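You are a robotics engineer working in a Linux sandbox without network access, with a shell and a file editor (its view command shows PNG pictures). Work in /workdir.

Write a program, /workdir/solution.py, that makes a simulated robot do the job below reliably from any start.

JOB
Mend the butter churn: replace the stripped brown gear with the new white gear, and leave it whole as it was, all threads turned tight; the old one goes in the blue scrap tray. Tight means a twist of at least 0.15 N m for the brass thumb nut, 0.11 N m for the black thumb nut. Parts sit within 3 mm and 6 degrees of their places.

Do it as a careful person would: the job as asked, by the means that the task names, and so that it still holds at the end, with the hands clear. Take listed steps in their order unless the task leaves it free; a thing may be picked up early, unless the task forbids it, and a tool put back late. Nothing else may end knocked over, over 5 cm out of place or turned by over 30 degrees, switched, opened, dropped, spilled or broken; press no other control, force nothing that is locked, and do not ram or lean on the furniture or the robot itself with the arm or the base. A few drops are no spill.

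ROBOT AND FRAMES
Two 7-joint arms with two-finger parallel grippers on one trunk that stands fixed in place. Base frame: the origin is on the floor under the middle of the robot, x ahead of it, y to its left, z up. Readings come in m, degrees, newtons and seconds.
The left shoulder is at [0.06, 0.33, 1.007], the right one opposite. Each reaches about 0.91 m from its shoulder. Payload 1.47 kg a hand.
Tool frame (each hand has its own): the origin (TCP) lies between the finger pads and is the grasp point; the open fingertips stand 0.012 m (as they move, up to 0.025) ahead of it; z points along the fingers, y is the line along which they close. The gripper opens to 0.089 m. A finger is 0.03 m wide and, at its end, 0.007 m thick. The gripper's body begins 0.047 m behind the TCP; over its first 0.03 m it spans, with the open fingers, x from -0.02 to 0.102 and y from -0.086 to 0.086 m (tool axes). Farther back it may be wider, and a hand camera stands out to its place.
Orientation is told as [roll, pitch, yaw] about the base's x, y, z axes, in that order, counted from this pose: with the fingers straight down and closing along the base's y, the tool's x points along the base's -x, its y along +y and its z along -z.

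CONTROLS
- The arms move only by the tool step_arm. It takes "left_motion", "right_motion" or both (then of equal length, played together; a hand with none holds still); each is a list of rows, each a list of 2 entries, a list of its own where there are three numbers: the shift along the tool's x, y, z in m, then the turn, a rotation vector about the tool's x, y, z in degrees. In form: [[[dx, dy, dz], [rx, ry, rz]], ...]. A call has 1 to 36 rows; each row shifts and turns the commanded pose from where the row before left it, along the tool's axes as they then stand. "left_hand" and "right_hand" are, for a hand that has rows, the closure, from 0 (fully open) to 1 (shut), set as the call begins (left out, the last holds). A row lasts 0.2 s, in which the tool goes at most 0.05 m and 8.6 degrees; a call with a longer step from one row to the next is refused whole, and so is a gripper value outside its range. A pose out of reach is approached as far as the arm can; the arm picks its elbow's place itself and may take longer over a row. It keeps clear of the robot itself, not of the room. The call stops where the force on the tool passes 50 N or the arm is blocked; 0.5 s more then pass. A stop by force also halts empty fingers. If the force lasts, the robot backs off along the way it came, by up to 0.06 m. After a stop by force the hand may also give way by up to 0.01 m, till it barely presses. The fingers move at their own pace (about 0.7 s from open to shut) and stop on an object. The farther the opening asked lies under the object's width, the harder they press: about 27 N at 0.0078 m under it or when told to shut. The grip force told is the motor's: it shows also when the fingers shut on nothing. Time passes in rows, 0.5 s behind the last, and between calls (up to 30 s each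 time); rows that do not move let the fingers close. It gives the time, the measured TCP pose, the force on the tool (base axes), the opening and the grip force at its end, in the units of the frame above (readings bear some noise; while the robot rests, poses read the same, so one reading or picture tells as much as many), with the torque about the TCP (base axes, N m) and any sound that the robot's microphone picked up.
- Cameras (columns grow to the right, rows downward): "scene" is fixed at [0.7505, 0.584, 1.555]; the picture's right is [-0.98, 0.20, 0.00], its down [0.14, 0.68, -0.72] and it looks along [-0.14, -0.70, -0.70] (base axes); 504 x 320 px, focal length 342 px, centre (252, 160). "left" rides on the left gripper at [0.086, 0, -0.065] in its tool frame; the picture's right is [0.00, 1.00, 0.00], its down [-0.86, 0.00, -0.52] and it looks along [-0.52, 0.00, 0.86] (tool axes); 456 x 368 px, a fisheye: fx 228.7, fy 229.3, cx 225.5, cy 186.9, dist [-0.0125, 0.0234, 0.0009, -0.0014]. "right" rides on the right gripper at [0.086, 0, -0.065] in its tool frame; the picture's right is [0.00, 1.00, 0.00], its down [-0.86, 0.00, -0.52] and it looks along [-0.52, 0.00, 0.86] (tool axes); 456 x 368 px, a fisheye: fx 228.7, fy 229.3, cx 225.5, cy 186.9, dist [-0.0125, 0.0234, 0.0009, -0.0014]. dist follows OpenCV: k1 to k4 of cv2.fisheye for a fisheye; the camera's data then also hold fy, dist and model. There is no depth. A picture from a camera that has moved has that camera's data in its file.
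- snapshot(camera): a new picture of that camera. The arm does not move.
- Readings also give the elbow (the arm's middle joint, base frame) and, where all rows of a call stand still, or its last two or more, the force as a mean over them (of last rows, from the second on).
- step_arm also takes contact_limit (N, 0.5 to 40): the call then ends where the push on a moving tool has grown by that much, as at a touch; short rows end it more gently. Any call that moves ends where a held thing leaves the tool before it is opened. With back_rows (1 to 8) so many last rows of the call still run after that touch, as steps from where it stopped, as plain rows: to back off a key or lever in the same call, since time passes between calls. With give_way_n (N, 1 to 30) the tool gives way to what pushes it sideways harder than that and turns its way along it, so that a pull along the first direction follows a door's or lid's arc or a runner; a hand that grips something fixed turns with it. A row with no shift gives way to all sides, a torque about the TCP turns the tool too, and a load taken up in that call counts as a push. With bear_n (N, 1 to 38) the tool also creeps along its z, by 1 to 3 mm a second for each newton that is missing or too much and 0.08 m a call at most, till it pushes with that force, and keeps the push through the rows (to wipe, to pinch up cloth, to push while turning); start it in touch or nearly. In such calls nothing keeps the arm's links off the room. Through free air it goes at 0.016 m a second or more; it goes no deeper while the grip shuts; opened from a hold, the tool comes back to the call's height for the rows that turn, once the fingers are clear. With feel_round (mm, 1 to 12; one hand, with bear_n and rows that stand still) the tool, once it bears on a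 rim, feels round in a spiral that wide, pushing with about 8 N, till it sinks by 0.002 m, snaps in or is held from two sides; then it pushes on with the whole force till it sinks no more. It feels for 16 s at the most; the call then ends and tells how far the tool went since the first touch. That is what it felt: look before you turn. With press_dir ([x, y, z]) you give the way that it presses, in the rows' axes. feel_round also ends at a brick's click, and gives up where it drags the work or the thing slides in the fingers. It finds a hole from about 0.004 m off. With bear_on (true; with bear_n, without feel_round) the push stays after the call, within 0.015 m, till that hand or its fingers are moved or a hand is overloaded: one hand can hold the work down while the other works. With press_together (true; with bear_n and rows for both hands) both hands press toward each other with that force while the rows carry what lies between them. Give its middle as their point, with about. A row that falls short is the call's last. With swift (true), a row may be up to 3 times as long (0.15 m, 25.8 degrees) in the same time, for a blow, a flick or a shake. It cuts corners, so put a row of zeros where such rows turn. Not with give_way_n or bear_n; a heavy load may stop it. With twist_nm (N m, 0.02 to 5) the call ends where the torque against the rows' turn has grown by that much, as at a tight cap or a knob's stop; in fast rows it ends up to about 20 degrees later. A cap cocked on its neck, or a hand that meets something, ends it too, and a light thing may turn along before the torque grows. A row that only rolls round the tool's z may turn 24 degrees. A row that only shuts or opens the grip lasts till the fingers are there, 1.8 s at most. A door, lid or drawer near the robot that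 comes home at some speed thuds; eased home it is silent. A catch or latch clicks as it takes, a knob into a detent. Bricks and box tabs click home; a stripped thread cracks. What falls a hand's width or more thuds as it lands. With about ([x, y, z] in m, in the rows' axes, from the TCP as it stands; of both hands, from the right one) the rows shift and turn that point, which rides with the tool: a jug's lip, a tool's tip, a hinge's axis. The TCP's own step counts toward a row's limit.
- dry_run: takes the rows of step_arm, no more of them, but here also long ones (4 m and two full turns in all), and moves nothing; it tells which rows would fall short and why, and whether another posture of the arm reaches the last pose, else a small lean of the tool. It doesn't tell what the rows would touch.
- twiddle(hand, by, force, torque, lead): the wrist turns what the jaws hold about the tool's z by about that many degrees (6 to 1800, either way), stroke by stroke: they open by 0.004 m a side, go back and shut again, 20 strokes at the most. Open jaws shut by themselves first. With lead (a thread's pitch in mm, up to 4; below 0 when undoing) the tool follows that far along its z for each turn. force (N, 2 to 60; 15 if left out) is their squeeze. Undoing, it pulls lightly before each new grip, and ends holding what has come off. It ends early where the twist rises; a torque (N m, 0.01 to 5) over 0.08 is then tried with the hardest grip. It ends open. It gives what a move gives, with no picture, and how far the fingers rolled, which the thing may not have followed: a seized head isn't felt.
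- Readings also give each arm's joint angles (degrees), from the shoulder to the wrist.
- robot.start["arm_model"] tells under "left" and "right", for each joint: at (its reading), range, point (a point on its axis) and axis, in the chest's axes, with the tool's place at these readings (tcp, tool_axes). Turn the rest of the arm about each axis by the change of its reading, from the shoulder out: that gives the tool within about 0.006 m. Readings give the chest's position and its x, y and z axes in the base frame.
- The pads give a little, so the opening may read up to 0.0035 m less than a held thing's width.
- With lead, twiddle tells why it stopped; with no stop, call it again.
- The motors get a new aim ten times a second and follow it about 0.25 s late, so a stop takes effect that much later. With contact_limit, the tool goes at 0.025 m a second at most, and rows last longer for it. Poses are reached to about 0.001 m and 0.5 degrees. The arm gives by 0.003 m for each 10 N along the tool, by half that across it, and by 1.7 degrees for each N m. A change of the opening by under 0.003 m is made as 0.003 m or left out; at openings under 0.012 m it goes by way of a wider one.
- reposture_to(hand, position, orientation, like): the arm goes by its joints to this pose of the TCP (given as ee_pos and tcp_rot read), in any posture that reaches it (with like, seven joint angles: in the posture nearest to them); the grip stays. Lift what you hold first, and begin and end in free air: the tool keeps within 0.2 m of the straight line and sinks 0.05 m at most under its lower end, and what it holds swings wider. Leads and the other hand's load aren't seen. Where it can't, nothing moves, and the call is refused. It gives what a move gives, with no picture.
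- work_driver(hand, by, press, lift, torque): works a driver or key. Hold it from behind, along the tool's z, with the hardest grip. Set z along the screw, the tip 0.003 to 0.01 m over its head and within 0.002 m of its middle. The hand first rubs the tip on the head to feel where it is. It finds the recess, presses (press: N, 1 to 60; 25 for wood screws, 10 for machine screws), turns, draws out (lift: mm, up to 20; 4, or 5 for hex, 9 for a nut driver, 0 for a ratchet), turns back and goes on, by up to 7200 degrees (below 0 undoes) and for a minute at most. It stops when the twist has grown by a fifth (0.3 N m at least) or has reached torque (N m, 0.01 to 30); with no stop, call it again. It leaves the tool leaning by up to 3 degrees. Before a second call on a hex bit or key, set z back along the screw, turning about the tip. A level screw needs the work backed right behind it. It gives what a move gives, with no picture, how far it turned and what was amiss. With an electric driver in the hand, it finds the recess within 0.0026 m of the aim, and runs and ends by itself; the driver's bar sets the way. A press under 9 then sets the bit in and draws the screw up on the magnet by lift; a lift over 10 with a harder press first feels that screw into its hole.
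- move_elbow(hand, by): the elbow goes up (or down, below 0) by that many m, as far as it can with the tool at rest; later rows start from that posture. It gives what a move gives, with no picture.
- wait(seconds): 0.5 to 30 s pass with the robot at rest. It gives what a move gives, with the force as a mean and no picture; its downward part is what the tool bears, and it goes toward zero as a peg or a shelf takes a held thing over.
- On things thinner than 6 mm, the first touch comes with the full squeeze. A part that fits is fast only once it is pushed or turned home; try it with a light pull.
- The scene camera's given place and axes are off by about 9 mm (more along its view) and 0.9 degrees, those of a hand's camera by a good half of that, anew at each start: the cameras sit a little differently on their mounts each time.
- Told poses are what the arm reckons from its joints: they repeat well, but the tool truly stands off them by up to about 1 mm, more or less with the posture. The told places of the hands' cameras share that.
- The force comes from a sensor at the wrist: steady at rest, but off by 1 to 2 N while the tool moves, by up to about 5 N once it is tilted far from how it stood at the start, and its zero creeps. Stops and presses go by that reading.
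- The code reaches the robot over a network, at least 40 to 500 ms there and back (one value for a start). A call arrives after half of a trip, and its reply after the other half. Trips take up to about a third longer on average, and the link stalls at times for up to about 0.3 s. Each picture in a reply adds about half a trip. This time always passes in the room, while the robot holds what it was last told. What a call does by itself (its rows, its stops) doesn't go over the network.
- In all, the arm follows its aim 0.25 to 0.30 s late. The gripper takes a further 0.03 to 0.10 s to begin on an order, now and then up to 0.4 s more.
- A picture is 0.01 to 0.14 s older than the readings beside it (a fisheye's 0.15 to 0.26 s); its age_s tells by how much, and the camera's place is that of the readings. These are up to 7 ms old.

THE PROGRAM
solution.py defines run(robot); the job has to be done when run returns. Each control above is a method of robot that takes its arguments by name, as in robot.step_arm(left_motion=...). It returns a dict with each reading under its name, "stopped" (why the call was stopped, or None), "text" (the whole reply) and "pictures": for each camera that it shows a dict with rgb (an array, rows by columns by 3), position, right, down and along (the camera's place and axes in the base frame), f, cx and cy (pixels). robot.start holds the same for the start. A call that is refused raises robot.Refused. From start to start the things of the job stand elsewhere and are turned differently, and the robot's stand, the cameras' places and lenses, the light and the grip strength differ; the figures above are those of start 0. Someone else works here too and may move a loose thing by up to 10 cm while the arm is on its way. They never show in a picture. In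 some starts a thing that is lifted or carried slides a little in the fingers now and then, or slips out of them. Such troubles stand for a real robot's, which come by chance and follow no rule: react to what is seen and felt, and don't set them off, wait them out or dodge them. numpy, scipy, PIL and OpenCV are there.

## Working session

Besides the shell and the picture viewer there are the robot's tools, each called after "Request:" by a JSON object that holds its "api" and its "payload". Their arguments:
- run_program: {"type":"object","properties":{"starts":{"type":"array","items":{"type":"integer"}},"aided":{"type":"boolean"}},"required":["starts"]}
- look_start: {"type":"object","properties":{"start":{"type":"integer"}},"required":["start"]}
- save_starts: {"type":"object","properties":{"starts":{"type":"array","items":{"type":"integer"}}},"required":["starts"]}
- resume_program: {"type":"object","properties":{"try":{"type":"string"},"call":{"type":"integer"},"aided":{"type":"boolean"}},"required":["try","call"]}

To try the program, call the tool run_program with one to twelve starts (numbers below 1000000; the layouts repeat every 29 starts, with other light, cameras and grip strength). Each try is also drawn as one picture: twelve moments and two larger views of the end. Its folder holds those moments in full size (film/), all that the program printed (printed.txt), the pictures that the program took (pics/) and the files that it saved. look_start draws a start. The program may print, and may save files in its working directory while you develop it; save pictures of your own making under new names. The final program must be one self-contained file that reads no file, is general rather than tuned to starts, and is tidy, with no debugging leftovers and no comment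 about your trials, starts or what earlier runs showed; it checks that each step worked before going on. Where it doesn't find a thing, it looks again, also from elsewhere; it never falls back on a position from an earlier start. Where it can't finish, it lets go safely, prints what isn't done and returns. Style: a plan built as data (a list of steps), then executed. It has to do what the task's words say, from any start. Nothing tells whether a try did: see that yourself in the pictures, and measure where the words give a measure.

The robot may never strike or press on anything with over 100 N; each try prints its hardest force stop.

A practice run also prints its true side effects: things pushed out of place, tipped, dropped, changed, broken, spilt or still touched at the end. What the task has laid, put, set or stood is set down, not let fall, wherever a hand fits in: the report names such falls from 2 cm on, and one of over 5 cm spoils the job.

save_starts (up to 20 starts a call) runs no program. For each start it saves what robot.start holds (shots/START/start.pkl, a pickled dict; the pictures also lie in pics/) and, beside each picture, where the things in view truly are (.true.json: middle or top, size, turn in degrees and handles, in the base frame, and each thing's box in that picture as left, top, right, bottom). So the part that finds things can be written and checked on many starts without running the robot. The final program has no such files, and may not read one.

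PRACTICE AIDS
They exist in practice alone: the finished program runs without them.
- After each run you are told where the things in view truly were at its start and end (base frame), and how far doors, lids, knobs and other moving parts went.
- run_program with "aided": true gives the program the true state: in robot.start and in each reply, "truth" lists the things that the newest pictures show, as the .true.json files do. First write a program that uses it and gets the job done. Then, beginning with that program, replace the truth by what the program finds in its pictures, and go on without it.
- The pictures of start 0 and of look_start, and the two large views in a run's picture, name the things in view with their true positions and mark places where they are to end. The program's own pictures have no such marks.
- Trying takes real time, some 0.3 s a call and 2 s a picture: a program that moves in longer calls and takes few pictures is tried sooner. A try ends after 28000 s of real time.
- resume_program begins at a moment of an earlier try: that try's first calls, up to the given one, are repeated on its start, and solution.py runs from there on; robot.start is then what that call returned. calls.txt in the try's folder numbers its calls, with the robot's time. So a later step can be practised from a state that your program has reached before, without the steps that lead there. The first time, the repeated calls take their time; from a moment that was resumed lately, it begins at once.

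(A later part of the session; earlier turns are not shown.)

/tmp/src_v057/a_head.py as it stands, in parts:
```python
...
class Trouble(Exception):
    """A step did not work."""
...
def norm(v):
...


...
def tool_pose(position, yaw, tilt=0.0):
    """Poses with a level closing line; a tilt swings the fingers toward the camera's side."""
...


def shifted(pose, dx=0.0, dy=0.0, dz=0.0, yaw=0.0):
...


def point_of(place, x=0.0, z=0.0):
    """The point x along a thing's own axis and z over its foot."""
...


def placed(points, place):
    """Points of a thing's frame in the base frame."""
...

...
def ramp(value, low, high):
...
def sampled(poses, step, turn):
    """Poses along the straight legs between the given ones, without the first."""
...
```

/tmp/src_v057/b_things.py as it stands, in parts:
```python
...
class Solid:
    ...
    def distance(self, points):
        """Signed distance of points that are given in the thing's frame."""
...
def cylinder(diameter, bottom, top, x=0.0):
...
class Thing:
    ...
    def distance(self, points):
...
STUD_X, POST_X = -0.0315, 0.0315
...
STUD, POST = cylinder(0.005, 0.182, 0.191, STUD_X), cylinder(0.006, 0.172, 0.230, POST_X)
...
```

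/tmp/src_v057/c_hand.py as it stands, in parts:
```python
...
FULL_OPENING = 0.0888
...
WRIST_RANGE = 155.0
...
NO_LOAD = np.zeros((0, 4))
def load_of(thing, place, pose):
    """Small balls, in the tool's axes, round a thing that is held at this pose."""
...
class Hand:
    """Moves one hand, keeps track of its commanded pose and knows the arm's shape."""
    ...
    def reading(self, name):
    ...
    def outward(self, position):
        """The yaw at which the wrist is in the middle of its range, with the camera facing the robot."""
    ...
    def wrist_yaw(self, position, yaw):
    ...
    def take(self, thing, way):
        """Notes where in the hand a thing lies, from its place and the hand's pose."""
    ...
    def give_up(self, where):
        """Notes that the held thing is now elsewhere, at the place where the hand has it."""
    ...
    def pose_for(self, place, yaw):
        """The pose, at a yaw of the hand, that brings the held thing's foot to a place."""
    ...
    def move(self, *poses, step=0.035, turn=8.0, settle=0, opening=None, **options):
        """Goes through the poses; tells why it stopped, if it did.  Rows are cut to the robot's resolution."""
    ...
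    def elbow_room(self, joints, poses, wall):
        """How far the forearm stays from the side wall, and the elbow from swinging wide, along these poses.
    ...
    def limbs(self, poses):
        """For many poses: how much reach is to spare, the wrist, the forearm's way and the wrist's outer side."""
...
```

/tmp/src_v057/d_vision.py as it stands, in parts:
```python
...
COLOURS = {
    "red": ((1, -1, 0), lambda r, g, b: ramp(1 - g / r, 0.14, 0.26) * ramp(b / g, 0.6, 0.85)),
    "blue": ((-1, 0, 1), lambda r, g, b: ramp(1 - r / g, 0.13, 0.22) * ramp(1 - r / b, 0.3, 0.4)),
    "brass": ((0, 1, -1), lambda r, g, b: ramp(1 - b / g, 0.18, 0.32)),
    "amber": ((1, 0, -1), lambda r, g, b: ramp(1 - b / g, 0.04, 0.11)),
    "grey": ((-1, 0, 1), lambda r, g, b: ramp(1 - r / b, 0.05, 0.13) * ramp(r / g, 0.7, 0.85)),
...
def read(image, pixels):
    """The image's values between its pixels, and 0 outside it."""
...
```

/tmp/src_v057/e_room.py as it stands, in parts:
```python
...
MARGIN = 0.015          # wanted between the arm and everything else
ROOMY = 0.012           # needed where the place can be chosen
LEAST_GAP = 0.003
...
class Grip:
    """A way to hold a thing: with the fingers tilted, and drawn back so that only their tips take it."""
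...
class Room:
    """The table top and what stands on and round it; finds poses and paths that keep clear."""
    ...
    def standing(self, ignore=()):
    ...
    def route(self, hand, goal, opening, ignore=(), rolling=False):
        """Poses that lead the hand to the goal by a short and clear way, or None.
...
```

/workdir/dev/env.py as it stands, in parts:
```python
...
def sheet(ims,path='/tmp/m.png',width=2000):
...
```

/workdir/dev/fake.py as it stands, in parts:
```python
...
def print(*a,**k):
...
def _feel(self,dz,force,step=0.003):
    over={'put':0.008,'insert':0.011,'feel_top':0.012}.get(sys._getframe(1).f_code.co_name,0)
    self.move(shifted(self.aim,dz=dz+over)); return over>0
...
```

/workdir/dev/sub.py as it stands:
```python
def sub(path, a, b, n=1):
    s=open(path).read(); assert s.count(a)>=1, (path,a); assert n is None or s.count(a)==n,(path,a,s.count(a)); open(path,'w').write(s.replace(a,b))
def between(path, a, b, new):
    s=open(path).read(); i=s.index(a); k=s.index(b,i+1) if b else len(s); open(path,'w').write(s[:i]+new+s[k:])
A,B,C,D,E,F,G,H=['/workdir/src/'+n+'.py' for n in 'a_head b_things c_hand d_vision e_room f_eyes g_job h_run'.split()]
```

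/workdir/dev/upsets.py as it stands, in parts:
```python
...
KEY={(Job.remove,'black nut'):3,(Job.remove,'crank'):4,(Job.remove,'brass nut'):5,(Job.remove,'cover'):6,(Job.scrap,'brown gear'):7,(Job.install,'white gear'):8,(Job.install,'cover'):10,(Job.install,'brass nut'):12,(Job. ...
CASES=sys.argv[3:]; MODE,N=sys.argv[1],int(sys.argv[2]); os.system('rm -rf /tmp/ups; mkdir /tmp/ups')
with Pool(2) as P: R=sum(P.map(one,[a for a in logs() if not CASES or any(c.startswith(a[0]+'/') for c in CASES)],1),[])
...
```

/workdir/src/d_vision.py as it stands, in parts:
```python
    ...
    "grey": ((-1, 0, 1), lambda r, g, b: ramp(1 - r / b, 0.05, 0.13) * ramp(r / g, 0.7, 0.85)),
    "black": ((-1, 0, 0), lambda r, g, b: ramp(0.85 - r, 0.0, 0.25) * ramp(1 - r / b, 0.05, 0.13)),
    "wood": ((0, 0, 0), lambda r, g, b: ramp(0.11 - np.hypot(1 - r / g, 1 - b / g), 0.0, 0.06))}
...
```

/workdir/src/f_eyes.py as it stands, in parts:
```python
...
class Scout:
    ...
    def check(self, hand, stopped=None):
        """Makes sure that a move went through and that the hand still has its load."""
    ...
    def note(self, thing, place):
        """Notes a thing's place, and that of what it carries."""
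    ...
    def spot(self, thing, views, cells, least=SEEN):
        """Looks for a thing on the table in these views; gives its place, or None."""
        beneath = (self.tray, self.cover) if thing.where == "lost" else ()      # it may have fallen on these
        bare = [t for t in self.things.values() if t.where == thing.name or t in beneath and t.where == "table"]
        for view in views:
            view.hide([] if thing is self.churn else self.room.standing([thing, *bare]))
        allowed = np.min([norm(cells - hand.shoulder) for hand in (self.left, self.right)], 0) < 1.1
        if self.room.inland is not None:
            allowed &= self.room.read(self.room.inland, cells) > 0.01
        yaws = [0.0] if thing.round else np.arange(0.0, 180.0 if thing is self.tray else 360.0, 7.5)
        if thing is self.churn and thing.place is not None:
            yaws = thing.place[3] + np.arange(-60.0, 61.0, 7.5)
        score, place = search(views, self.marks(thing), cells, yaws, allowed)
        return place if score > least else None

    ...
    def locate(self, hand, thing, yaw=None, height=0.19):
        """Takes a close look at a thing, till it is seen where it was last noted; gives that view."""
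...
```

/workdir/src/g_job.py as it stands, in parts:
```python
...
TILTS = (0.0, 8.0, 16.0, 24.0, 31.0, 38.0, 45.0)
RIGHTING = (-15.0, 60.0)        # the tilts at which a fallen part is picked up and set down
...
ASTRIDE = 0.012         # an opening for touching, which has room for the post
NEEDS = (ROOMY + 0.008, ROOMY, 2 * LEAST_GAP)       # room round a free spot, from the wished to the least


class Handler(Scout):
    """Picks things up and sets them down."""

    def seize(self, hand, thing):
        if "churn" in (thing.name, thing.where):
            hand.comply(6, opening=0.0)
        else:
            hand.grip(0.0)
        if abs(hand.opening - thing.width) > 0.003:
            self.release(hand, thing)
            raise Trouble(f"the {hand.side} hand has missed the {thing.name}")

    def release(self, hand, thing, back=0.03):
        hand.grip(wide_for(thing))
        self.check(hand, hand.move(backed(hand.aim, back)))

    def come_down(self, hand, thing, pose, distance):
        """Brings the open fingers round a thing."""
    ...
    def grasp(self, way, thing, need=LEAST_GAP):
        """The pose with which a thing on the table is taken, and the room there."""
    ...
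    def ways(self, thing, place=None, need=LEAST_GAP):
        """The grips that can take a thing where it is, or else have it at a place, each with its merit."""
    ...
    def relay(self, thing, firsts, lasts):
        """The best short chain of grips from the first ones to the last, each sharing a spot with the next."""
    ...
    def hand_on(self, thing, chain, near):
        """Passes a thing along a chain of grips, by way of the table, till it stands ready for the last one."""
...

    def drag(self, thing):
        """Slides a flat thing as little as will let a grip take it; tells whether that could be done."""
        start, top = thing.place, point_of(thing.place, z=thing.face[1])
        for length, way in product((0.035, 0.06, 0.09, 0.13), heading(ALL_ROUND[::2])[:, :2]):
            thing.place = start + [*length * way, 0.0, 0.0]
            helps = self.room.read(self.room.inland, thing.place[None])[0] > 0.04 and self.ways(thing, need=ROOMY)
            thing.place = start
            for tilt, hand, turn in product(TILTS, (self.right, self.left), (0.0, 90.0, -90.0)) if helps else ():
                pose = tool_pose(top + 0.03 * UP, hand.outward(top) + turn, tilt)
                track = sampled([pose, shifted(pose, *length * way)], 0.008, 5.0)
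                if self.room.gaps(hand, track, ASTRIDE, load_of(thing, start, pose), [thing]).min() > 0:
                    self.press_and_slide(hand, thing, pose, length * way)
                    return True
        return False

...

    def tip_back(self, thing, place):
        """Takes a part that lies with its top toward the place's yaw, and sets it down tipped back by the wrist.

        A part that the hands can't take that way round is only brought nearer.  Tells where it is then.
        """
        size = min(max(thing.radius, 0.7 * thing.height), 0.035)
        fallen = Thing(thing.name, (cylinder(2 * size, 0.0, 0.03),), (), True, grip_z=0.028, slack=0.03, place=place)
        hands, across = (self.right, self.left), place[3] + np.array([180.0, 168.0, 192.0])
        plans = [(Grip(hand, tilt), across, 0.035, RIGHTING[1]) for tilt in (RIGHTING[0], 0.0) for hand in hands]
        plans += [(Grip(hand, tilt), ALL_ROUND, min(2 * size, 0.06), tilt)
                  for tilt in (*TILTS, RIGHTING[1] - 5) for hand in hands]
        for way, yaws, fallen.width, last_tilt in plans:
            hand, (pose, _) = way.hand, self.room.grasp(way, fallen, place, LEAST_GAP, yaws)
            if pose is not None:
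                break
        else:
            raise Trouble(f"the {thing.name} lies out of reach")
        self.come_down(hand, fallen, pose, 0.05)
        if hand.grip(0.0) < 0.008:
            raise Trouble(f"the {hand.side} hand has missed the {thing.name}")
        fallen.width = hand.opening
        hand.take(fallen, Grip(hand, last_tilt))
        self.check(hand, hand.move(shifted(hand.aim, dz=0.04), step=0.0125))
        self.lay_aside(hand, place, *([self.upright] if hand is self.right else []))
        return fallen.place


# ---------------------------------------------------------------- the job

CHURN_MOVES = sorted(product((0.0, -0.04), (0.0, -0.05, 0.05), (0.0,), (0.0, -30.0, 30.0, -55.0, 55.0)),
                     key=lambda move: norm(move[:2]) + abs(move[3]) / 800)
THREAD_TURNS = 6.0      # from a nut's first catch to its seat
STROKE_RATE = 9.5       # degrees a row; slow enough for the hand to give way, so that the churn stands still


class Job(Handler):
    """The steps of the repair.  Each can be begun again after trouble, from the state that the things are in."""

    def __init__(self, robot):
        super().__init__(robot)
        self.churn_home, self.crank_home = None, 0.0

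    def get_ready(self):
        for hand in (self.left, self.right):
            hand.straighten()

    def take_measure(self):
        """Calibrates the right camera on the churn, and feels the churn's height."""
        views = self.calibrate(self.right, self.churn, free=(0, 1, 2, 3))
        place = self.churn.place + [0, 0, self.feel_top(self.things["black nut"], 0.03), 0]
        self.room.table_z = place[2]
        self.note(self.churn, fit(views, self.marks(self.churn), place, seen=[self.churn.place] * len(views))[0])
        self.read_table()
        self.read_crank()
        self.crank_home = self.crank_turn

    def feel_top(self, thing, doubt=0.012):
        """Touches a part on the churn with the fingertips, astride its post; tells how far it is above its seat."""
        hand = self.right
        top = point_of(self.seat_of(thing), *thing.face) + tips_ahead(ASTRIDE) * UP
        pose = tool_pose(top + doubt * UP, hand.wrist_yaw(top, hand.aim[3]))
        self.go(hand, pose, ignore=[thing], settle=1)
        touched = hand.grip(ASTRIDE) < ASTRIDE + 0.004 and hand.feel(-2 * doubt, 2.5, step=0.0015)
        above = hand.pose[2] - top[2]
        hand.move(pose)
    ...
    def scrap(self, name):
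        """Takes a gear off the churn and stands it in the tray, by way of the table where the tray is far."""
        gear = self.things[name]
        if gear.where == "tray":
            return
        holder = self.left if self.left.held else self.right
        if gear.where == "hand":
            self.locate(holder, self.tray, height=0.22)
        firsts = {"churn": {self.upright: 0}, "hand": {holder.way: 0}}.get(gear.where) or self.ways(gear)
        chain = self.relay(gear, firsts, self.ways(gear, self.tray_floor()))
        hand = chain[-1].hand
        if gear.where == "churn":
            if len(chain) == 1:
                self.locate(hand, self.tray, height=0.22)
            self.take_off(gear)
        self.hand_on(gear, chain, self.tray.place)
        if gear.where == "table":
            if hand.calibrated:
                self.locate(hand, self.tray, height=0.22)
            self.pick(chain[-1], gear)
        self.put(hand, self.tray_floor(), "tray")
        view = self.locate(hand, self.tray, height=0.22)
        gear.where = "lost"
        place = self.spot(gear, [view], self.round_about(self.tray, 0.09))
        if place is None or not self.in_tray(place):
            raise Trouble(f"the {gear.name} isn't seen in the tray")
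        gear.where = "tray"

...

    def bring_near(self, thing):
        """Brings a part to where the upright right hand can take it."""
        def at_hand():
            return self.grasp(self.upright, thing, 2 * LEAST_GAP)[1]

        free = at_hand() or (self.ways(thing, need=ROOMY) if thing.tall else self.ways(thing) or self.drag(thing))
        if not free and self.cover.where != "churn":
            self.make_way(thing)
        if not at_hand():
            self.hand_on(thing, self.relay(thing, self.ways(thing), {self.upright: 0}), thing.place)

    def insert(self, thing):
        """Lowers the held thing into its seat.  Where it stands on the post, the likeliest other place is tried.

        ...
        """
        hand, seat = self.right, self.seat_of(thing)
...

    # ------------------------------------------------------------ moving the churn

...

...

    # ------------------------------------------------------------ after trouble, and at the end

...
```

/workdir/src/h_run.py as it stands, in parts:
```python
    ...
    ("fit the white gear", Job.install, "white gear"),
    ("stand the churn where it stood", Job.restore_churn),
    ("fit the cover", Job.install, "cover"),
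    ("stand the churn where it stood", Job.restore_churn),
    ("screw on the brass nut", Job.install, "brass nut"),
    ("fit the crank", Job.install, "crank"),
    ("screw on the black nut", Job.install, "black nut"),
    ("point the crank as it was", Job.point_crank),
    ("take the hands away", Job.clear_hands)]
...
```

```bash
cd /workdir && cat > /tmp/e2.py <<'E'
exec(open('dev/sub.py').read())
sub(F,'''        beneath = (self.tray, self.cover) if thing.where == "lost" else ()      # it may have fallen on these
        bare = [t for t in self.things.values() if t.where == thing.name or t in beneath and t.where == "table"]
''','''        beneath = (self.cover, self.tray) if thing.where == "lost" else (self.cover,)      # it may lie on these
        bare = [t for t in self.things.values() if t.where == thing.name or t in beneath and t.where == "table"]
''')
sub(D,'''ramp(0.85 - r, 0.0, 0.25) * ramp(1 - r / b, 0.05, 0.13)),''','''ramp(r, 0.85, 0.6) * COLOURS["grey"][1](r, g, b)),''')

# --- the churn is moved for whatever can't be reached
s=open(G).read()
i=s.index('    # ------------------------------------------------------------ moving the churn'); k=s.index('    # ------------------------------------------------------------ after trouble')
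s=s[:i]+s[k:]; open(G,'w').write(s)
between(G,'CHURN_MOVES = sorted','THREAD_TURNS =','')
sub(G,'''NEEDS = (ROOMY + 0.008, ROOMY, 2 * LEAST_GAP)       # room round a free spot, from the wished to the least
''','''NEEDS = (ROOMY + 0.008, ROOMY, 2 * LEAST_GAP)       # room round a free spot, from the wished to the least
CHURN_MOVES = sorted(product((0.0, -0.04, 0.04), np.arange(-0.15, 0.16, 0.05), (0.0,), (0.0, -30.0, 30.0, -55.0, 55.0)),
                     key=lambda move: norm(move[:2]) + abs(move[3]) / 800)
CHURN_GRIP_X = -0.008   # where the gripper's body clears the black nut
''')
sub(G,'''    """Picks things up and sets them down."""

''','''    """Picks things up and sets them down."""

    def __init__(self, robot):
        super().__init__(robot)
        self.churn_home = None      # where the churn belongs, while it is moved aside

''')
sub(G,"        self.churn_home, self.crank_home = None, 0.0\n","        self.crank_home = 0.0\n")
between(G,"    def tip_back(self, thing, place):","        self.come_down(hand, fallen, pose, 0.05)",'''    def tip_back(self, thing, place):
        """Takes a part that lies with its top toward the place's yaw, and sets it down tipped back by the wrist.

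        A part that the hands can't take that way round is only brought nearer.  Tells where it is then.
        """
        def choice(need=LEAST_GAP):
            for way, turns, fallen.width, last_tilt in plans:
                pose, _ = self.room.grasp(way, fallen, place, need, place[3] + turns)
                if pose is not None:
                    return way.hand, pose, last_tilt
            return None

        size = min(max(thing.radius, 0.7 * thing.height), 0.035)
        fallen = Thing(thing.name, (cylinder(2 * size, 0.0, 0.03),), (), True, grip_z=0.028, slack=0.03, place=place)
        hands = (self.right, self.left)
        plans = [(Grip(hand, tilt), np.array([180.0, 168.0, 192.0]), 0.035, RIGHTING[1])
                 for tilt in (RIGHTING[0], 0.0) for hand in hands]
        plans += [(Grip(hand, tilt), np.arange(60.0, 301.0, 10.0), min(2 * size, 0.06), tilt)
                  for tilt in (*TILTS, RIGHTING[1] - 5) for hand in hands]
        if not (choice() or self.make_way(fallen, lambda: choice(ROOMY))):
            raise Trouble(f"the {thing.name} lies out of reach")
        hand, pose, last_tilt = choice()
''')
sub(G,'''        return fallen.place

''','''        return fallen.place

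    # ------------------------------------------------------------ moving the churn

    def make_way(self, thing, at_hand):
        """Moves the churn as little as will do, if it is what keeps the hands from a thing; tells whether it was."""
        churn, start = self.churn, self.churn.place
        for place in start + CHURN_MOVES[1:]:
            if self.churn_fits(place) and self.churn_passes(place, thing):
                self.note(churn, place)
                helps = at_hand()
                self.note(churn, start)
                if helps:
                    self.churn_home = start if self.churn_home is None else self.churn_home
                    self.shift_churn(place)
                    return True
        return False

    def churn_grip(self, place):
        """The pose that holds the churn by its housing, with the camera over the handle."""
        return tool_pose(point_of(place, CHURN_GRIP_X, self.churn.grip_z), self.right.wrist_yaw(place, place[3]))

    def churn_fits(self, place):
        """Whether the churn would stand on the table at a place, where the right hand can hold it and work on it."""
        hand, grip = self.right, self.churn_grip(place)
        over_post = tool_pose(point_of(place, POST_X, POST.top + 0.044), 180.0)
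        return (self.room.read(self.room.inland, placed(self.churn.shell(0.01), place)).min() > 0.01
                and abs(grip[3] - hand.outward(grip)) < WRIST_RANGE
                and self.room.gaps(hand, np.array([grip, over_post]), FULL_OPENING, NO_LOAD, self.things.values()).min() > 0)

    def churn_passes(self, place, *loose):
        """Whether the churn keeps clear of the things on the table on its way to a place, or draws away from them."""
        shell = np.vstack([self.churn.shell(0.01), placed(self.crank.shell(0.01), [*self.crank.seat[:1], 0, self.crank.seat[1], self.crank_turn])])
        track = np.array([placed(shell, at) for at in np.linspace(self.churn.place, place, 7)])
        others = [t for t in self.room.standing([self.churn]) if t.where != "churn"]
        gaps = np.array([other.distance(track).min(1) for other in (*others, *loose)])
        return np.all(gaps >= np.minimum(gaps[:, :1] - 0.001, MARGIN))

    def shift_churn(self, place):
        """Lifts the churn just clear of the table, and stands it at a place close by."""
        hand, churn = self.right, self.churn
        self.locate(hand, churn, churn.place[3])
        self.come_down(hand, churn, self.churn_grip(churn.place), 0.05)
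        self.seize(hand, churn)
        start = hand.aim
        end = start + self.churn_grip(place) - self.churn_grip(churn.place)
        stopped = hand.move(shifted(start, dz=0.009), shifted(end, dz=0.009), end, step=0.003, turn=3.0)
        self.note(churn, np.r_[point_of(hand.aim[:4], -CHURN_GRIP_X)[:2], churn.place[2], hand.aim[3]])
        self.release(hand, churn, 0.05)
        self.check(hand, stopped)

    def restore_churn(self):
        """Brings the churn back to where it belongs, unless a part still lies in the way."""
        if self.churn_home is not None and self.churn_passes(self.churn_home):
            self.shift_churn(self.churn_home)
            self.churn_home = None

''')
sub(G,'''        if not free and self.cover.where != "churn":
            self.make_way(thing)
''','''        if not free:
            self.make_way(thing, lambda: self.ways(thing, need=ROOMY))
''')
sub(G,'''        firsts = {"churn"''','''        if gear.where == "table" and not self.ways(gear, need=2 * LEAST_GAP):
            self.make_way(gear, lambda: self.ways(gear, need=ROOMY))
        firsts = {"churn"''')
sub(G,'''                if self.room.gaps(hand, track, ASTRIDE, load_of(thing, start, pose), [thing]).min() > 0:
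''','''                clear = self.room.gaps(hand, track, ASTRIDE, load_of(thing, start, pose), [thing]).min() > 0
                if clear and self.room.route(hand, shifted(pose, dz=0.015), ASTRIDE):
''')
sub(H,'''    ("stand the churn where it stood", Job.restore_churn),
    ("screw on the brass nut"''','''    ("screw on the brass nut"''')
sub(H,'''    ("point the crank''','''    ("stand the churn where it stood", Job.restore_churn),
    ("point the crank''')
E
python3 /tmp/e2.py && cat dev/fakeall.sh && time bash dev/fakeall.sh | cut -c1-200
```

```text
export OMP_NUM_THREADS=1 OPENBLAS_NUM_THREADS=1; cd /workdir; (python3 dev/fake.py %0 > /tmp/f0.txt 2>&1 & python3 dev/fake.py %1 > /tmp/f1.txt 2>&1; wait); sort /tmp/f0.txt /tmp/f1.txt | tr -d "'" | grep -E "^[0-9]+ L|Error|Trace"
30 L1 ok [Er44>22, Er-1>10, brown:l0/22, white:l16/30, Er34>17] rows 1035 least 0.018 12s
31 L2 ok [brown:r8/30, white:r45/24, Er47>25, Er25>4] rows 952 least 0.029 8s
32 L3 ok [brown:l16/30, white:r8/13] rows 1089 least 0.013 10s
33 L4 ok [Er39>20, brown:l0/30, white:r31/30, Er43>32, Er21>0] rows 1053 least 0.006 11s
34 L5 ok [brown:l16/30, white:r31/29] rows 1023 least 0.028 8s
35 L6 ok [Er19>-1, brown:l45/30, El-1>-20, white:l0/30, Er-11>4] rows 1077 least 0.017 10s
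36 L7 ok [Er51>33, Er33>16, brown:l0/30, churn[ 0.  0. 30.], white:r45/18, Er-69>-54, churn[   0.        0.     -389.9996]] rows 1163 least 0.021 9s
37 L8 ok [Er46>23, Er10>25, brown:l8/30, white:l8/30, Er32>16, Er-5>8] rows 1114 least 0.019 9s
38 L9 ok [Er42>26, Er26>11, brown:l8/30, white:l16/30] rows 1023 least 0.023 8s
39 L10 ok [Er46>23, brown:l16/30, white:l0/30, Er23>7, Er7>-9, Er-13>4] rows 1027 least 0.014 8s
40 L11 ok [Er36>22, Er22>8, brown:l0/29] rows 1043 least 0.025 11s
41 L12 ok [brown:l16/30, white:r8/30, Er36>20, Er20>4, Er4>-12] rows 1091 least 0.017 8s
42 L13 ok [brown:l31/30] rows 1009 least 0.097 8s
43 L14 ok [Er29>7, Er7>-15] rows 783 least 0.015 6s
44 L15 ok [Er53>40, Er40>27, brown:l0/30, white:l0/30] rows 1046 least 0.019 10s
45 L16 ok [] rows 861 least 0.074 8s
46 L17 ok [Er50>33, Er33>15, brown:l16/30, churn[-0.04 -0.05  0.  ], white:r45+/19, churn[   0.0399    0.0499 -359.9983]] rows 1145 least 0.017 11s
47 L18 ok [Er41>26, Er26>11, brown:l0/30] rows 1047 least 0.017 9s
48 L19 ok [Er37>23, Er23>9, brown:l0/30, white:l24/30] rows 1074 least 0.029 10s
49 L20 ok [Er46>30, Er30>13, Er-3>9, brown:l24/18, white:l24/30, white:r0/9, Er11>-4, Er-12>1, Er1>14] rows 1070 least 0.007 16s
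50 L21 ok [Er47>23, brown:r24/30] rows 928 least 0.024 5s
51 L22 ok [brown:l0/30] rows 938 least 0.020 6s
52 L23 ok [Er27>14, brown:l0/30, white:l31/30] rows 1090 least 0.008 10s
53 L24 ok [Er36>22, Er22>8, Er6>23, brown:l0/30, white:l31/30, Er31>18, Er18>6] rows 1042 least 0.020 12s
54 L25 ok [brown:l38/30, white:r16/30, Er69>47, Er47>25] rows 1033 least 0.016 11s
55 L26 ok [Er40>20, Er20>-0, brown:l8/30, white:r16/30] rows 1053 least 0.014 10s
56 L27 ok [Er39>24, Er24>9, brown:r16/30] rows 913 least 0.028 10s
57 L28 ok [brown:r24/30, white:r24/30] rows 932 least 0.039 11s
58 L0 ok [brown:r8/30, white:l38/30, Er31>14, Er14>-4] rows 1014 least 0.029 10s
real	2m27.692s
user	4m42.154s
sys	0m1.117s
```

```bash
cd /workdir && cat > /tmp/e3.py <<'E'
exec(open('dev/sub.py').read())
between(G,"    def make_way(self, thing, at_hand):","\n# ---------------------------------------------------------------- the job",'''    def make_way(self, thing, at_hand):
        """Moves the churn as little as will do, if it is what keeps the hands from a thing; tells whether it was."""
        churn, start = self.churn, self.churn.place
        others = [thing, *(other for other in self.room.standing([churn]) if other.where != "churn")]
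        for place in start + CHURN_MOVES[1:]:
            if self.churn_fits(place) and self.churn_passes(place, others):
                self.note(churn, place)
                helps = at_hand()
                self.note(churn, start)
                if helps:
                    self.churn_home = start if self.churn_home is None else self.churn_home
                    self.shift_churn(place)
                    return True
        return False

    def churn_grip(self, place):
        """The pose that holds the churn by its housing, with the camera over the handle."""
        return tool_pose(point_of(place, CHURN_GRIP_X, self.churn.grip_z), self.right.wrist_yaw(place, place[3]))

    def churn_fits(self, place):
        """Whether the churn would stand on the table at a place, where the right hand can hold it and work on it."""
        above = [tool_pose(point_of(place, solid.x, solid.top + 0.05), 180.0) for solid in (STUD, POST)]
        poses = np.array([self.churn_grip(place), *above])
        return (self.room.read(self.room.inland, placed(self.churn.shell(0.01), place)).min() > 0.01
                and self.room.gaps(self.right, poses, FULL_OPENING, NO_LOAD, self.things.values()).min() > 0)

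    def churn_passes(self, place, others):
        """Whether the churn keeps clear of other things on its way to a place, or draws away from them."""
        track = np.array([placed(self.churn.shell(0.01), at) for at in np.linspace(self.churn.place, place, 7)])
        gaps = [other.distance(track).min(1) for other in others]
        return all(gap.min() >= min(gap[0] - 0.001, MARGIN) for gap in gaps)

    def shift_churn(self, place):
        """Lifts the churn just clear of the table, and stands it at a place close by."""
        hand, churn = self.right, self.churn
        self.locate(hand, churn, churn.place[3])
        self.come_down(hand, churn, self.churn_grip(churn.place), 0.06)
        self.seize(hand, churn)
        hand.take(churn, self.upright)
        end = hand.pose_for(place, place[3] - hand.hold[3])
        stopped = hand.move(shifted(hand.aim, dz=0.009), shifted(end, dz=0.009), end, step=0.003, turn=3.0)
        hand.give_up("table")
        self.note(churn, np.r_[churn.place[:2], place[2], churn.place[3]])
        self.release(hand, churn, 0.06)
        self.check(hand, stopped)
        self.locate(hand, churn, place[3])
        if norm(churn.place[:2] - place[:2]) > 0.01 or abs(churn.place[3] - place[3]) > 6:
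            raise Trouble("the churn hasn't come along")

    def restore_churn(self):
        """Brings the churn back to where it belongs, unless a part that has yet to go on lies in the way."""
        loose = [thing for thing in self.things.values() if thing.seat and thing.where == "table"]
        if self.churn_home is not None and self.churn_passes(self.churn_home, loose):
            self.shift_churn(self.churn_home)
            self.churn_home = None

''')
between(G,"    def bring_near(self, thing):","    def insert(self, thing):","")
sub(G,'''    def drag(self, thing):
''','''    def at_hand(self, thing):
        return self.grasp(self.upright, thing, 2 * LEAST_GAP)[1] > 0

    def free_up(self, thing):
        """Sees to it that some grip has room to take a thing from the table."""
        if self.at_hand(thing) or (self.ways(thing, need=ROOMY) if thing.tall else self.ways(thing) or self.drag(thing)):
            return
        self.make_way(thing, lambda: self.ways(thing, need=ROOMY))

    def bring_near(self, thing):
        """Brings a part to where the upright right hand can take it."""
        self.free_up(thing)
        if not self.at_hand(thing):
            self.hand_on(thing, self.relay(thing, self.ways(thing), {self.upright: 0}), thing.place)

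    def drag(self, thing):
''')
sub(G,'''        if gear.where == "table" and not self.ways(gear, need=2 * LEAST_GAP):
            self.make_way(gear, lambda: self.ways(gear, need=ROOMY))
''','''        elif gear.where == "table":
            self.free_up(gear)
''')
sub(G,"def make_way(self, thing, at_hand):","def make_way(self, thing, reached):")
sub(G,"helps = at_hand()","helps = reached()")
E
python3 /tmp/e3.py && sed -i "s/over={'put':0.008/over={'put':0.018/" dev/fake.py && for s in 36 46; do python3 dev/fake.py $s; done; awk 'length>120{print FILENAME": "FNR}' src/*.py; time python3 dev/upsets.py move 2 | cut -c1-260
```

```text
36 L7 ok ['Er51>33', 'Er33>16', 'brown:l0/30', 'churn[ 0.  0. 30.]', 'white:r45/18', 'Er-70>-55', 'churn[  0.   0. -30.]'] rows 1173 least 0.021 8s
46 L17 ok ['Er50>32', 'Er32>15', 'brown:l16/30', 'churn[-0.04 -0.05  0.  ]', 'white:r45+/19', 'churn[0.0399 0.0501 0.    ]'] rows 1152 least 0.018 10s
src/g_job.py: 154
black nut 0 of 58
brass nut 1 of 58
brown gear 1 of 51
cover 4 of 56
crank 0 of 58
white gear 0 of 58
33/12/0 moved to [ 0.552 -0.433] churn [ 0.67 -0.25] [] screw on the brass nut: the right hand has no clear way 4s
44/10/1 moved to [ 0.79  -0.268] churn [ 0.65 -0.17] [] fit the cover: the cover cant be brought where it has to go 10s
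49/7/1 moved to [ 0.687 -0.246] churn [ 0.69 -0.13] [brown:r31/11] put the brown gear in the tray: the right hand has no clear way 14s
50/10/1 moved to [ 0.626 -0.674] churn [ 0.69 -0.17] [] fit the cover: the cover cant be brought where it has to go 7s
55/10/1 moved to [ 0.739 -0.554] churn [ 0.72 -0.25] [] fit the cover: the cover cant be brought where it has to go 7s
56/10/0 moved to [ 0.758 -0.663] churn [ 0.66 -0.23] [] fit the cover: the cover cant be brought where it has to go 9s
real	7m10.116s
user	13m58.843s
sys	0m4.344s
```

```bash
cd /workdir && python3 - <<'E'
exec(open('/workdir/dev/env.py').read())
sheet([cv2.imread(f) for f in sorted(glob.glob('/tmp/ups/*.png'))],width=1960)
E
cp /tmp/m.png /tmp/ups_move.png; W=1 python3 dev/upsets.py move 2 33/12/0 49/7/1 44/10/1 50/10/1 55/10/1 56/10/0 | cut -c1-420
```

```text
    moved to [ 0.79  -0.268] the right hand can't get at the cover install>pick>pick 
    moved to [ 0.79  -0.268] the cover can't be brought where it has to go install>bring_near>relay 
    moved to [ 0.79  -0.268] the cover can't be brought where it has to go install>bring_near>relay 
    moved to [ 0.79  -0.268] the cover can't be brought where it has to go install>bring_near>relay 
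    moved to [ 0.626 -0.674] the right hand can't get at the cover install>pick>pick 
    moved to [ 0.626 -0.674] the cover can't be brought where it has to go install>bring_near>relay 
    moved to [ 0.626 -0.674] the cover can't be brought where it has to go install>bring_near>relay 
    moved to [ 0.626 -0.674] the cover can't be brought where it has to go install>bring_near>relay 
    moved to [ 0.739 -0.554] the right hand can't get at the cover install>pick>pick 
    moved to [ 0.739 -0.554] the cover can't be brought where it has to go install>bring_near>relay 
    moved to [ 0.739 -0.554] the cover can't be brought where it has to go install>bring_near>relay 
    moved to [ 0.739 -0.554] the cover can't be brought where it has to go install>bring_near>relay 
    moved to [ 0.552 -0.433] the right hand can't get at the brass nut install>pick>pick 
    moved to [ 0.552 -0.433] the right hand has no clear way install>bring_near>hand_on>pick>pick>locate>locate ('elbow', array([  0.49,  -0.4 ,   0.83, 147.52,  23.51,  -4.94]), array([  0.49,  -0.39,   0.82, 140.  ,  23.49,  -4.93]), array([-0.0016,  0.0379]))
    moved to [ 0.552 -0.433] the right hand has no clear way install>bring_near>hand_on>pick>pick>locate>locate ('elbow', array([  0.49,  -0.4 ,   0.85, 147.52,  23.51,  -4.94]), array([  0.49,  -0.39,   0.82, 140.  ,  23.49,  -4.93]), array([0.0009, 0.0379]))
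    moved to [ 0.552 -0.433] the right hand has no clear way install>bring_near>hand_on>pick>pick>come_down>come_down ('elbow', array([  0.49,  -0.39,   0.83, 140.02,  23.51,  -4.94]), array([  0.54,  -0.42,   0.79, 140.  ,  29.11, -24.43]), array([0.0019, 0.0233]))
    moved to [ 0.687 -0.246] the left hand can't get at the brown gear scrap>pick>pick 
    moved to [ 0.687 -0.246] the right hand has no clear way scrap>locate>locate ('elbow', array([  0.39,   0.28,   1.13, 180.01,   0.02,   0.04]), array([  0.63,   0.36,   0.91, 182.72,   0.  ,   0.  ]), array([0.05  , 0.0467]))
    moved to [ 0.687 -0.246] the right hand has no clear way scrap>locate>locate ('elbow', array([  0.39,   0.28,   1.13, 180.01,   0.02,   0.04]), array([  0.63,   0.36,   0.91, 182.72,   0.  ,   0.  ]), array([0.05  , 0.0467]))
    moved to [ 0.687 -0.246] the right hand has no clear way scrap>locate>locate ('elbow', array([  0.39,   0.28,   1.13, 180.01,   0.02,   0.04]), array([  0.63,   0.36,   0.91, 182.72,   0.  ,   0.  ]), array([0.05  , 0.0467]))
    moved to [ 0.758 -0.663] the right hand can't get at the cover install>pick>pick 
    moved to [ 0.758 -0.663] the cover can't be brought where it has to go install>bring_near>relay 
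    moved to [ 0.758 -0.663] the cover can't be brought where it has to go install>bring_near>relay 
    moved to [ 0.758 -0.663] the cover can't be brought where it has to go install>bring_near>relay 
brass nut 1 of 1
brown gear 1 of 1
cover 4 of 4
33/12/0 moved to [ 0.552 -0.433] churn [ 0.67 -0.25] [] screw on the brass nut: the right hand has no clear way 4s
44/10/1 moved to [ 0.79  -0.268] churn [ 0.65 -0.17] [] fit the cover: the cover cant be brought where it has to go 9s
49/7/1 moved to [ 0.687 -0.246] churn [ 0.69 -0.13] [brown:r31/11] put the brown gear in the tray: the right hand has no clear way 14s
50/10/1 moved to [ 0.626 -0.674] churn [ 0.69 -0.17] [] fit the cover: the cover cant be brought where it has to go 8s
55/10/1 moved to [ 0.739 -0.554] churn [ 0.72 -0.25] [] fit the cover: the cover cant be brought where it has to go 6s
56/10/0 moved to [ 0.758 -0.663] churn [ 0.66 -0.23] [] fit the cover: the cover cant be brought where it has to go 9s
```

View /tmp/ups_move.png

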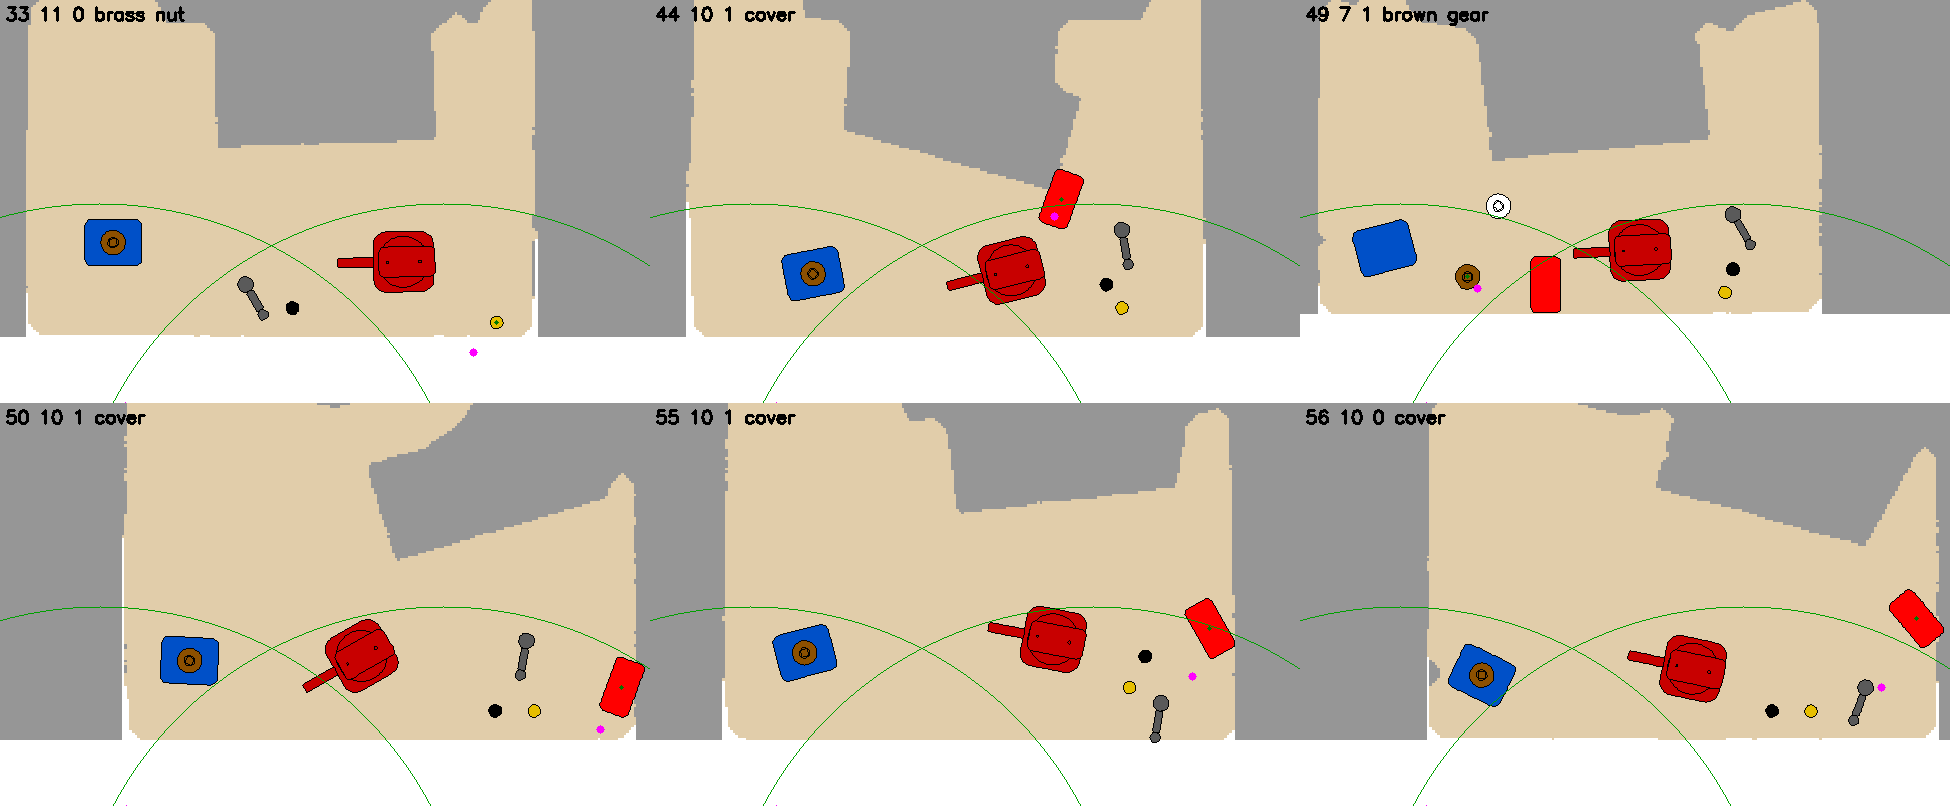

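```bash
cd /workdir && cat > /tmp/dbg.py <<'E'
_se=Hand.set_elbow
def _s(self,path,wall):
    j=self.reading('joint angles'); r=_se(self,path,wall)
    if r<0.0: builtins.print('   elbow',self.side,round(r,3),'now',round(self.elbow_room(self.reading('joint angles'),[self.aim],wall),3),j.round(0),self.reading('joint angles').round(0),self.aim.round(2),path[-1].round(2))
    return r
Hand.set_elbow=_s
E
sed 's#^CASES=sys.argv#exec(open("/tmp/dbg.py").read()) if os.environ.get("D") else None\nCASES=sys.argv#' -i dev/upsets.py; D=1 W=1 python3 dev/upsets.py move 2 33/12/0 49/7/1 | cut -c1-260 | uniq | head -60
```

```text
    moved to [ 0.552 -0.433] the right hand can't get at the brass nut install>pick>pick 
   elbow right -0.013 now -0.013 [-77.   0.  65. 156. -19.   0.  39.] [ -5.   2.  -8. 155. -20.  -1.  40.] [  0.49  -0.4    0.82 147.52  23.51  -4.94] [  0.49  -0.39   0.82 140.    23.49  -4.93]
    moved to [ 0.552 -0.433] the right hand has no clear way install>bring_near>hand_on>pick>pick>locate>locate ('elbow', array([  0.49,  -0.4 ,   0.83, 147.52,  23.51,  -4.94]), array([  0.49,  -0.39,   0.82, 140.  ,  23.49,  -4.93]), array([-0.0016,  0.0379]
   elbow right -0.008 now -0.007 [ -6.  -1.  -5. 155. -14.   2.  35.] [ -6.  -1.  -5. 155. -14.   2.  35.] [  0.49  -0.4    0.83 147.52  23.51  -4.94] [  0.49  -0.39   0.82 140.    23.49  -4.93]
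    moved to [ 0.552 -0.433] the right hand has no clear way install>bring_near>hand_on>pick>pick>locate>locate ('elbow', array([  0.49,  -0.4 ,   0.85, 147.52,  23.51,  -4.94]), array([  0.49,  -0.39,   0.82, 140.  ,  23.49,  -4.93]), array([0.0009, 0.0379]))
   elbow right -0.001 now 0.016 [ -5.  -4.  -5. 155. -11.   5.  33.] [-44.  -5.  38. 155.   7.   5.  19.] [  0.49  -0.4    0.85 147.52  23.51  -4.94] [  0.49  -0.39   0.82 140.    23.49  -4.93]
   elbow right -0.02 now -0.02 [-76.   1.  64. 154. -28.   1.  55.] [-46.   4.  32. 152. -40.   1.  65.] [  0.49  -0.39   0.82 140.02  23.51  -4.94] [  0.54  -0.42   0.79 140.    29.11 -24.43]
   elbow right -0.02 now -0.02 [-46.   4.  32. 152. -40.   1.  65.] [-46.   4.  32. 152. -40.   1.  65.] [  0.49  -0.39   0.82 140.02  23.51  -4.94] [  0.52  -0.41   0.8  140.01  27.24 -17.93]
    moved to [ 0.552 -0.433] the right hand has no clear way install>bring_near>hand_on>pick>pick>come_down>come_down ('elbow', array([  0.49,  -0.39,   0.83, 140.02,  23.51,  -4.94]), array([  0.54,  -0.42,   0.79, 140.  ,  29.11, -24.43]), array([0.0019, 0.0
    moved to [ 0.687 -0.246] the left hand can't get at the brown gear scrap>pick>pick 
    moved to [ 0.687 -0.246] the right hand has no clear way scrap>locate>locate ('elbow', array([  0.39,   0.28,   1.13, 180.01,   0.02,   0.04]), array([  0.63,   0.36,   0.91, 182.72,   0.  ,   0.  ]), array([0.05  , 0.0467]))
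brass nut 1 of 1
brown gear 1 of 1
33/12/0 moved to [ 0.552 -0.433] churn [ 0.67 -0.25] [] screw on the brass nut: the right hand has no clear way 5s
49/7/1 moved to [ 0.687 -0.246] churn [ 0.69 -0.13] [brown:r31/11] put the brown gear in the tray: the right hand has no clear way 15s
```

```bash
cd /workdir && cat >> /tmp/dbg.py <<'E'
_rt=Room.route
def _r(self,hand,goal,opening,ignore=(),rolling=False):
    r=_rt(self,hand,goal,opening,ignore,rolling)
    if r is None and rolling:
        P=sampled([hand.aim,shifted(hand.aim,dz=0.2),goal],0.03,8.0)
        builtins.print('  noroute',hand.side,hand.aim.round(3),goal.round(2),self.gaps(hand,np.vstack([hand.aim,P]),opening,hand.load,ignore).round(3),hand.limbs(P)[0].round(3),[f.name for f in traceback.extract_stack()][-6:])
    return r
Room.route=_r
E
D=1 W=1 python3 dev/upsets.py move 2 49/7/1 | cut -c1-700 | uniq | head -20
```

```text
    moved to [ 0.687 -0.246] the left hand can't get at the brown gear scrap>pick>pick 
  noroute right [  0.618   0.182   0.833 220.019  23.797  19.936] [  0.39  -0.28   1.13 180.     0.    -0.  ] [0.025 0.047 0.05  0.05  0.05  0.05  0.05  0.05  0.05  0.05  0.05  0.05  0.05  0.05  0.05  0.05  0.05  0.042 0.031 0.022 0.014 0.008 0.004 0.002 0.003 0.005] [0.083 0.081 0.077 0.073 0.066 0.059 0.05  0.066 0.082 0.096 0.11  0.123 0.135 0.146 0.156 0.165 0.173 0.18  0.186 0.191 0.194 0.197 0.199 0.2   0.201] ['go', 'go', 'go', '_r', 'route', '_r']
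  noroute right [  0.618   0.182   0.848 220.019  23.797  19.936] [  0.39  -0.28   1.13 180.     0.    -0.  ] [0.036 0.05  0.05  0.05  0.05  0.05  0.05  0.05  0.05  0.05  0.05  0.05  0.05  0.05  0.05  0.05  0.05  0.041 0.03  0.021 0.014 0.008 0.004 0.002 0.003 0.005] [0.082 0.079 0.075 0.069 0.063 0.054 0.045 0.061 0.077 0.091 0.105 0.118 0.13  0.141 0.151 0.16  0.169 0.176 0.182 0.188 0.192 0.195 0.198 0.2   0.201] ['go', 'go', 'go', '_r', 'route', '_r']
    moved to [ 0.687 -0.246] the right hand has no clear way scrap>locate>locate ('elbow', array([  0.39,   0.28,   1.13, 180.01,   0.02,   0.04]), array([  0.63,   0.36,   0.91, 182.72,   0.  ,   0.  ]), array([0.05  , 0.0467]))
  noroute right [  0.618   0.182   0.848 220.019  23.797  19.936] [  0.39  -0.28   1.13 180.     0.    -0.  ] [0.036 0.05  0.05  0.05  0.05  0.05  0.05  0.05  0.05  0.05  0.05  0.05  0.05  0.05  0.05  0.05  0.05  0.041 0.03  0.021 0.014 0.008 0.004 0.002 0.003 0.005] [0.082 0.079 0.075 0.069 0.063 0.054 0.045 0.061 0.077 0.091 0.105 0.118 0.13  0.141 0.151 0.16  0.169 0.176 0.182 0.188 0.192 0.195 0.198 0.2   0.201] ['go', 'go', 'go', '_r', 'route', '_r']
  noroute right [  0.618   0.182   0.863 220.019  23.797  19.936] [  0.39  -0.28   1.13 180.     0.    -0.  ] [0.048 0.05  0.05  0.05  0.05  0.05  0.05  0.05  0.05  0.05  0.05  0.05  0.05  0.05  0.05  0.05  0.05  0.04  0.03  0.021 0.014 0.008 0.004 0.002 0.003 0.005] [0.081 0.077 0.072 0.066 0.058 0.05  0.039 0.056 0.071 0.086 0.099 0.112 0.125 0.136 0.146 0.156 0.164 0.172 0.179 0.185 0.189 0.193 0.197 0.199 0.201] ['go', 'go', 'go', '_r', 'route', '_r']
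    moved to [ 0.687 -0.246] the right hand has no clear way scrap>locate>locate ('elbow', array([  0.39,   0.28,   1.13, 180.01,   0.02,   0.04]), array([  0.63,   0.36,   0.91, 182.72,   0.  ,   0.  ]), array([0.05  , 0.0467]))
  noroute right [  0.618   0.182   0.863 220.019  23.797  19.936] [  0.39  -0.28   1.13 180.     0.    -0.  ] [0.048 0.05  0.05  0.05  0.05  0.05  0.05  0.05  0.05  0.05  0.05  0.05  0.05  0.05  0.05  0.05  0.05  0.04  0.03  0.021 0.014 0.008 0.004 0.002 0.003 0.005] [0.081 0.077 0.072 0.066 0.058 0.05  0.039 0.056 0.071 0.086 0.099 0.112 0.125 0.136 0.146 0.156 0.164 0.172 0.179 0.185 0.189 0.193 0.197 0.199 0.201] ['go', 'go', 'go', '_r', 'route', '_r']
  noroute right [  0.618   0.182   0.878 220.019  23.797  19.936] [  0.39  -0.28   1.13 180.     0.    -0.  ] [0.05  0.05  0.05  0.05  0.05  0.05  0.05  0.05  0.05  0.05  0.05  0.05  0.05  0.05  0.05  0.05  0.05  0.04  0.03  0.021 0.013 0.008 0.004 0.002 0.003 0.005] [0.079 0.075 0.069 0.062 0.054 0.044 0.034 0.05  0.065 0.08  0.094 0.107 0.119 0.131 0.141 0.151 0.16  0.168 0.175 0.182 0.187 0.192 0.195 0.198 0.201] ['go', 'go', 'go', '_r', 'route', '_r']
    moved to [ 0.687 -0.246] the right hand has no clear way scrap>locate>locate ('elbow', array([  0.39,   0.28,   1.13, 180.01,   0.02,   0.04]), array([  0.63,   0.36,   0.91, 182.72,   0.  ,   0.  ]), array([0.05  , 0.0467]))
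brown gear 1 of 1
49/7/1 moved to [ 0.687 -0.246] churn [ 0.69 -0.13] [brown:r31/11] put the brown gear in the tray: the right hand has no clear way 15s
```

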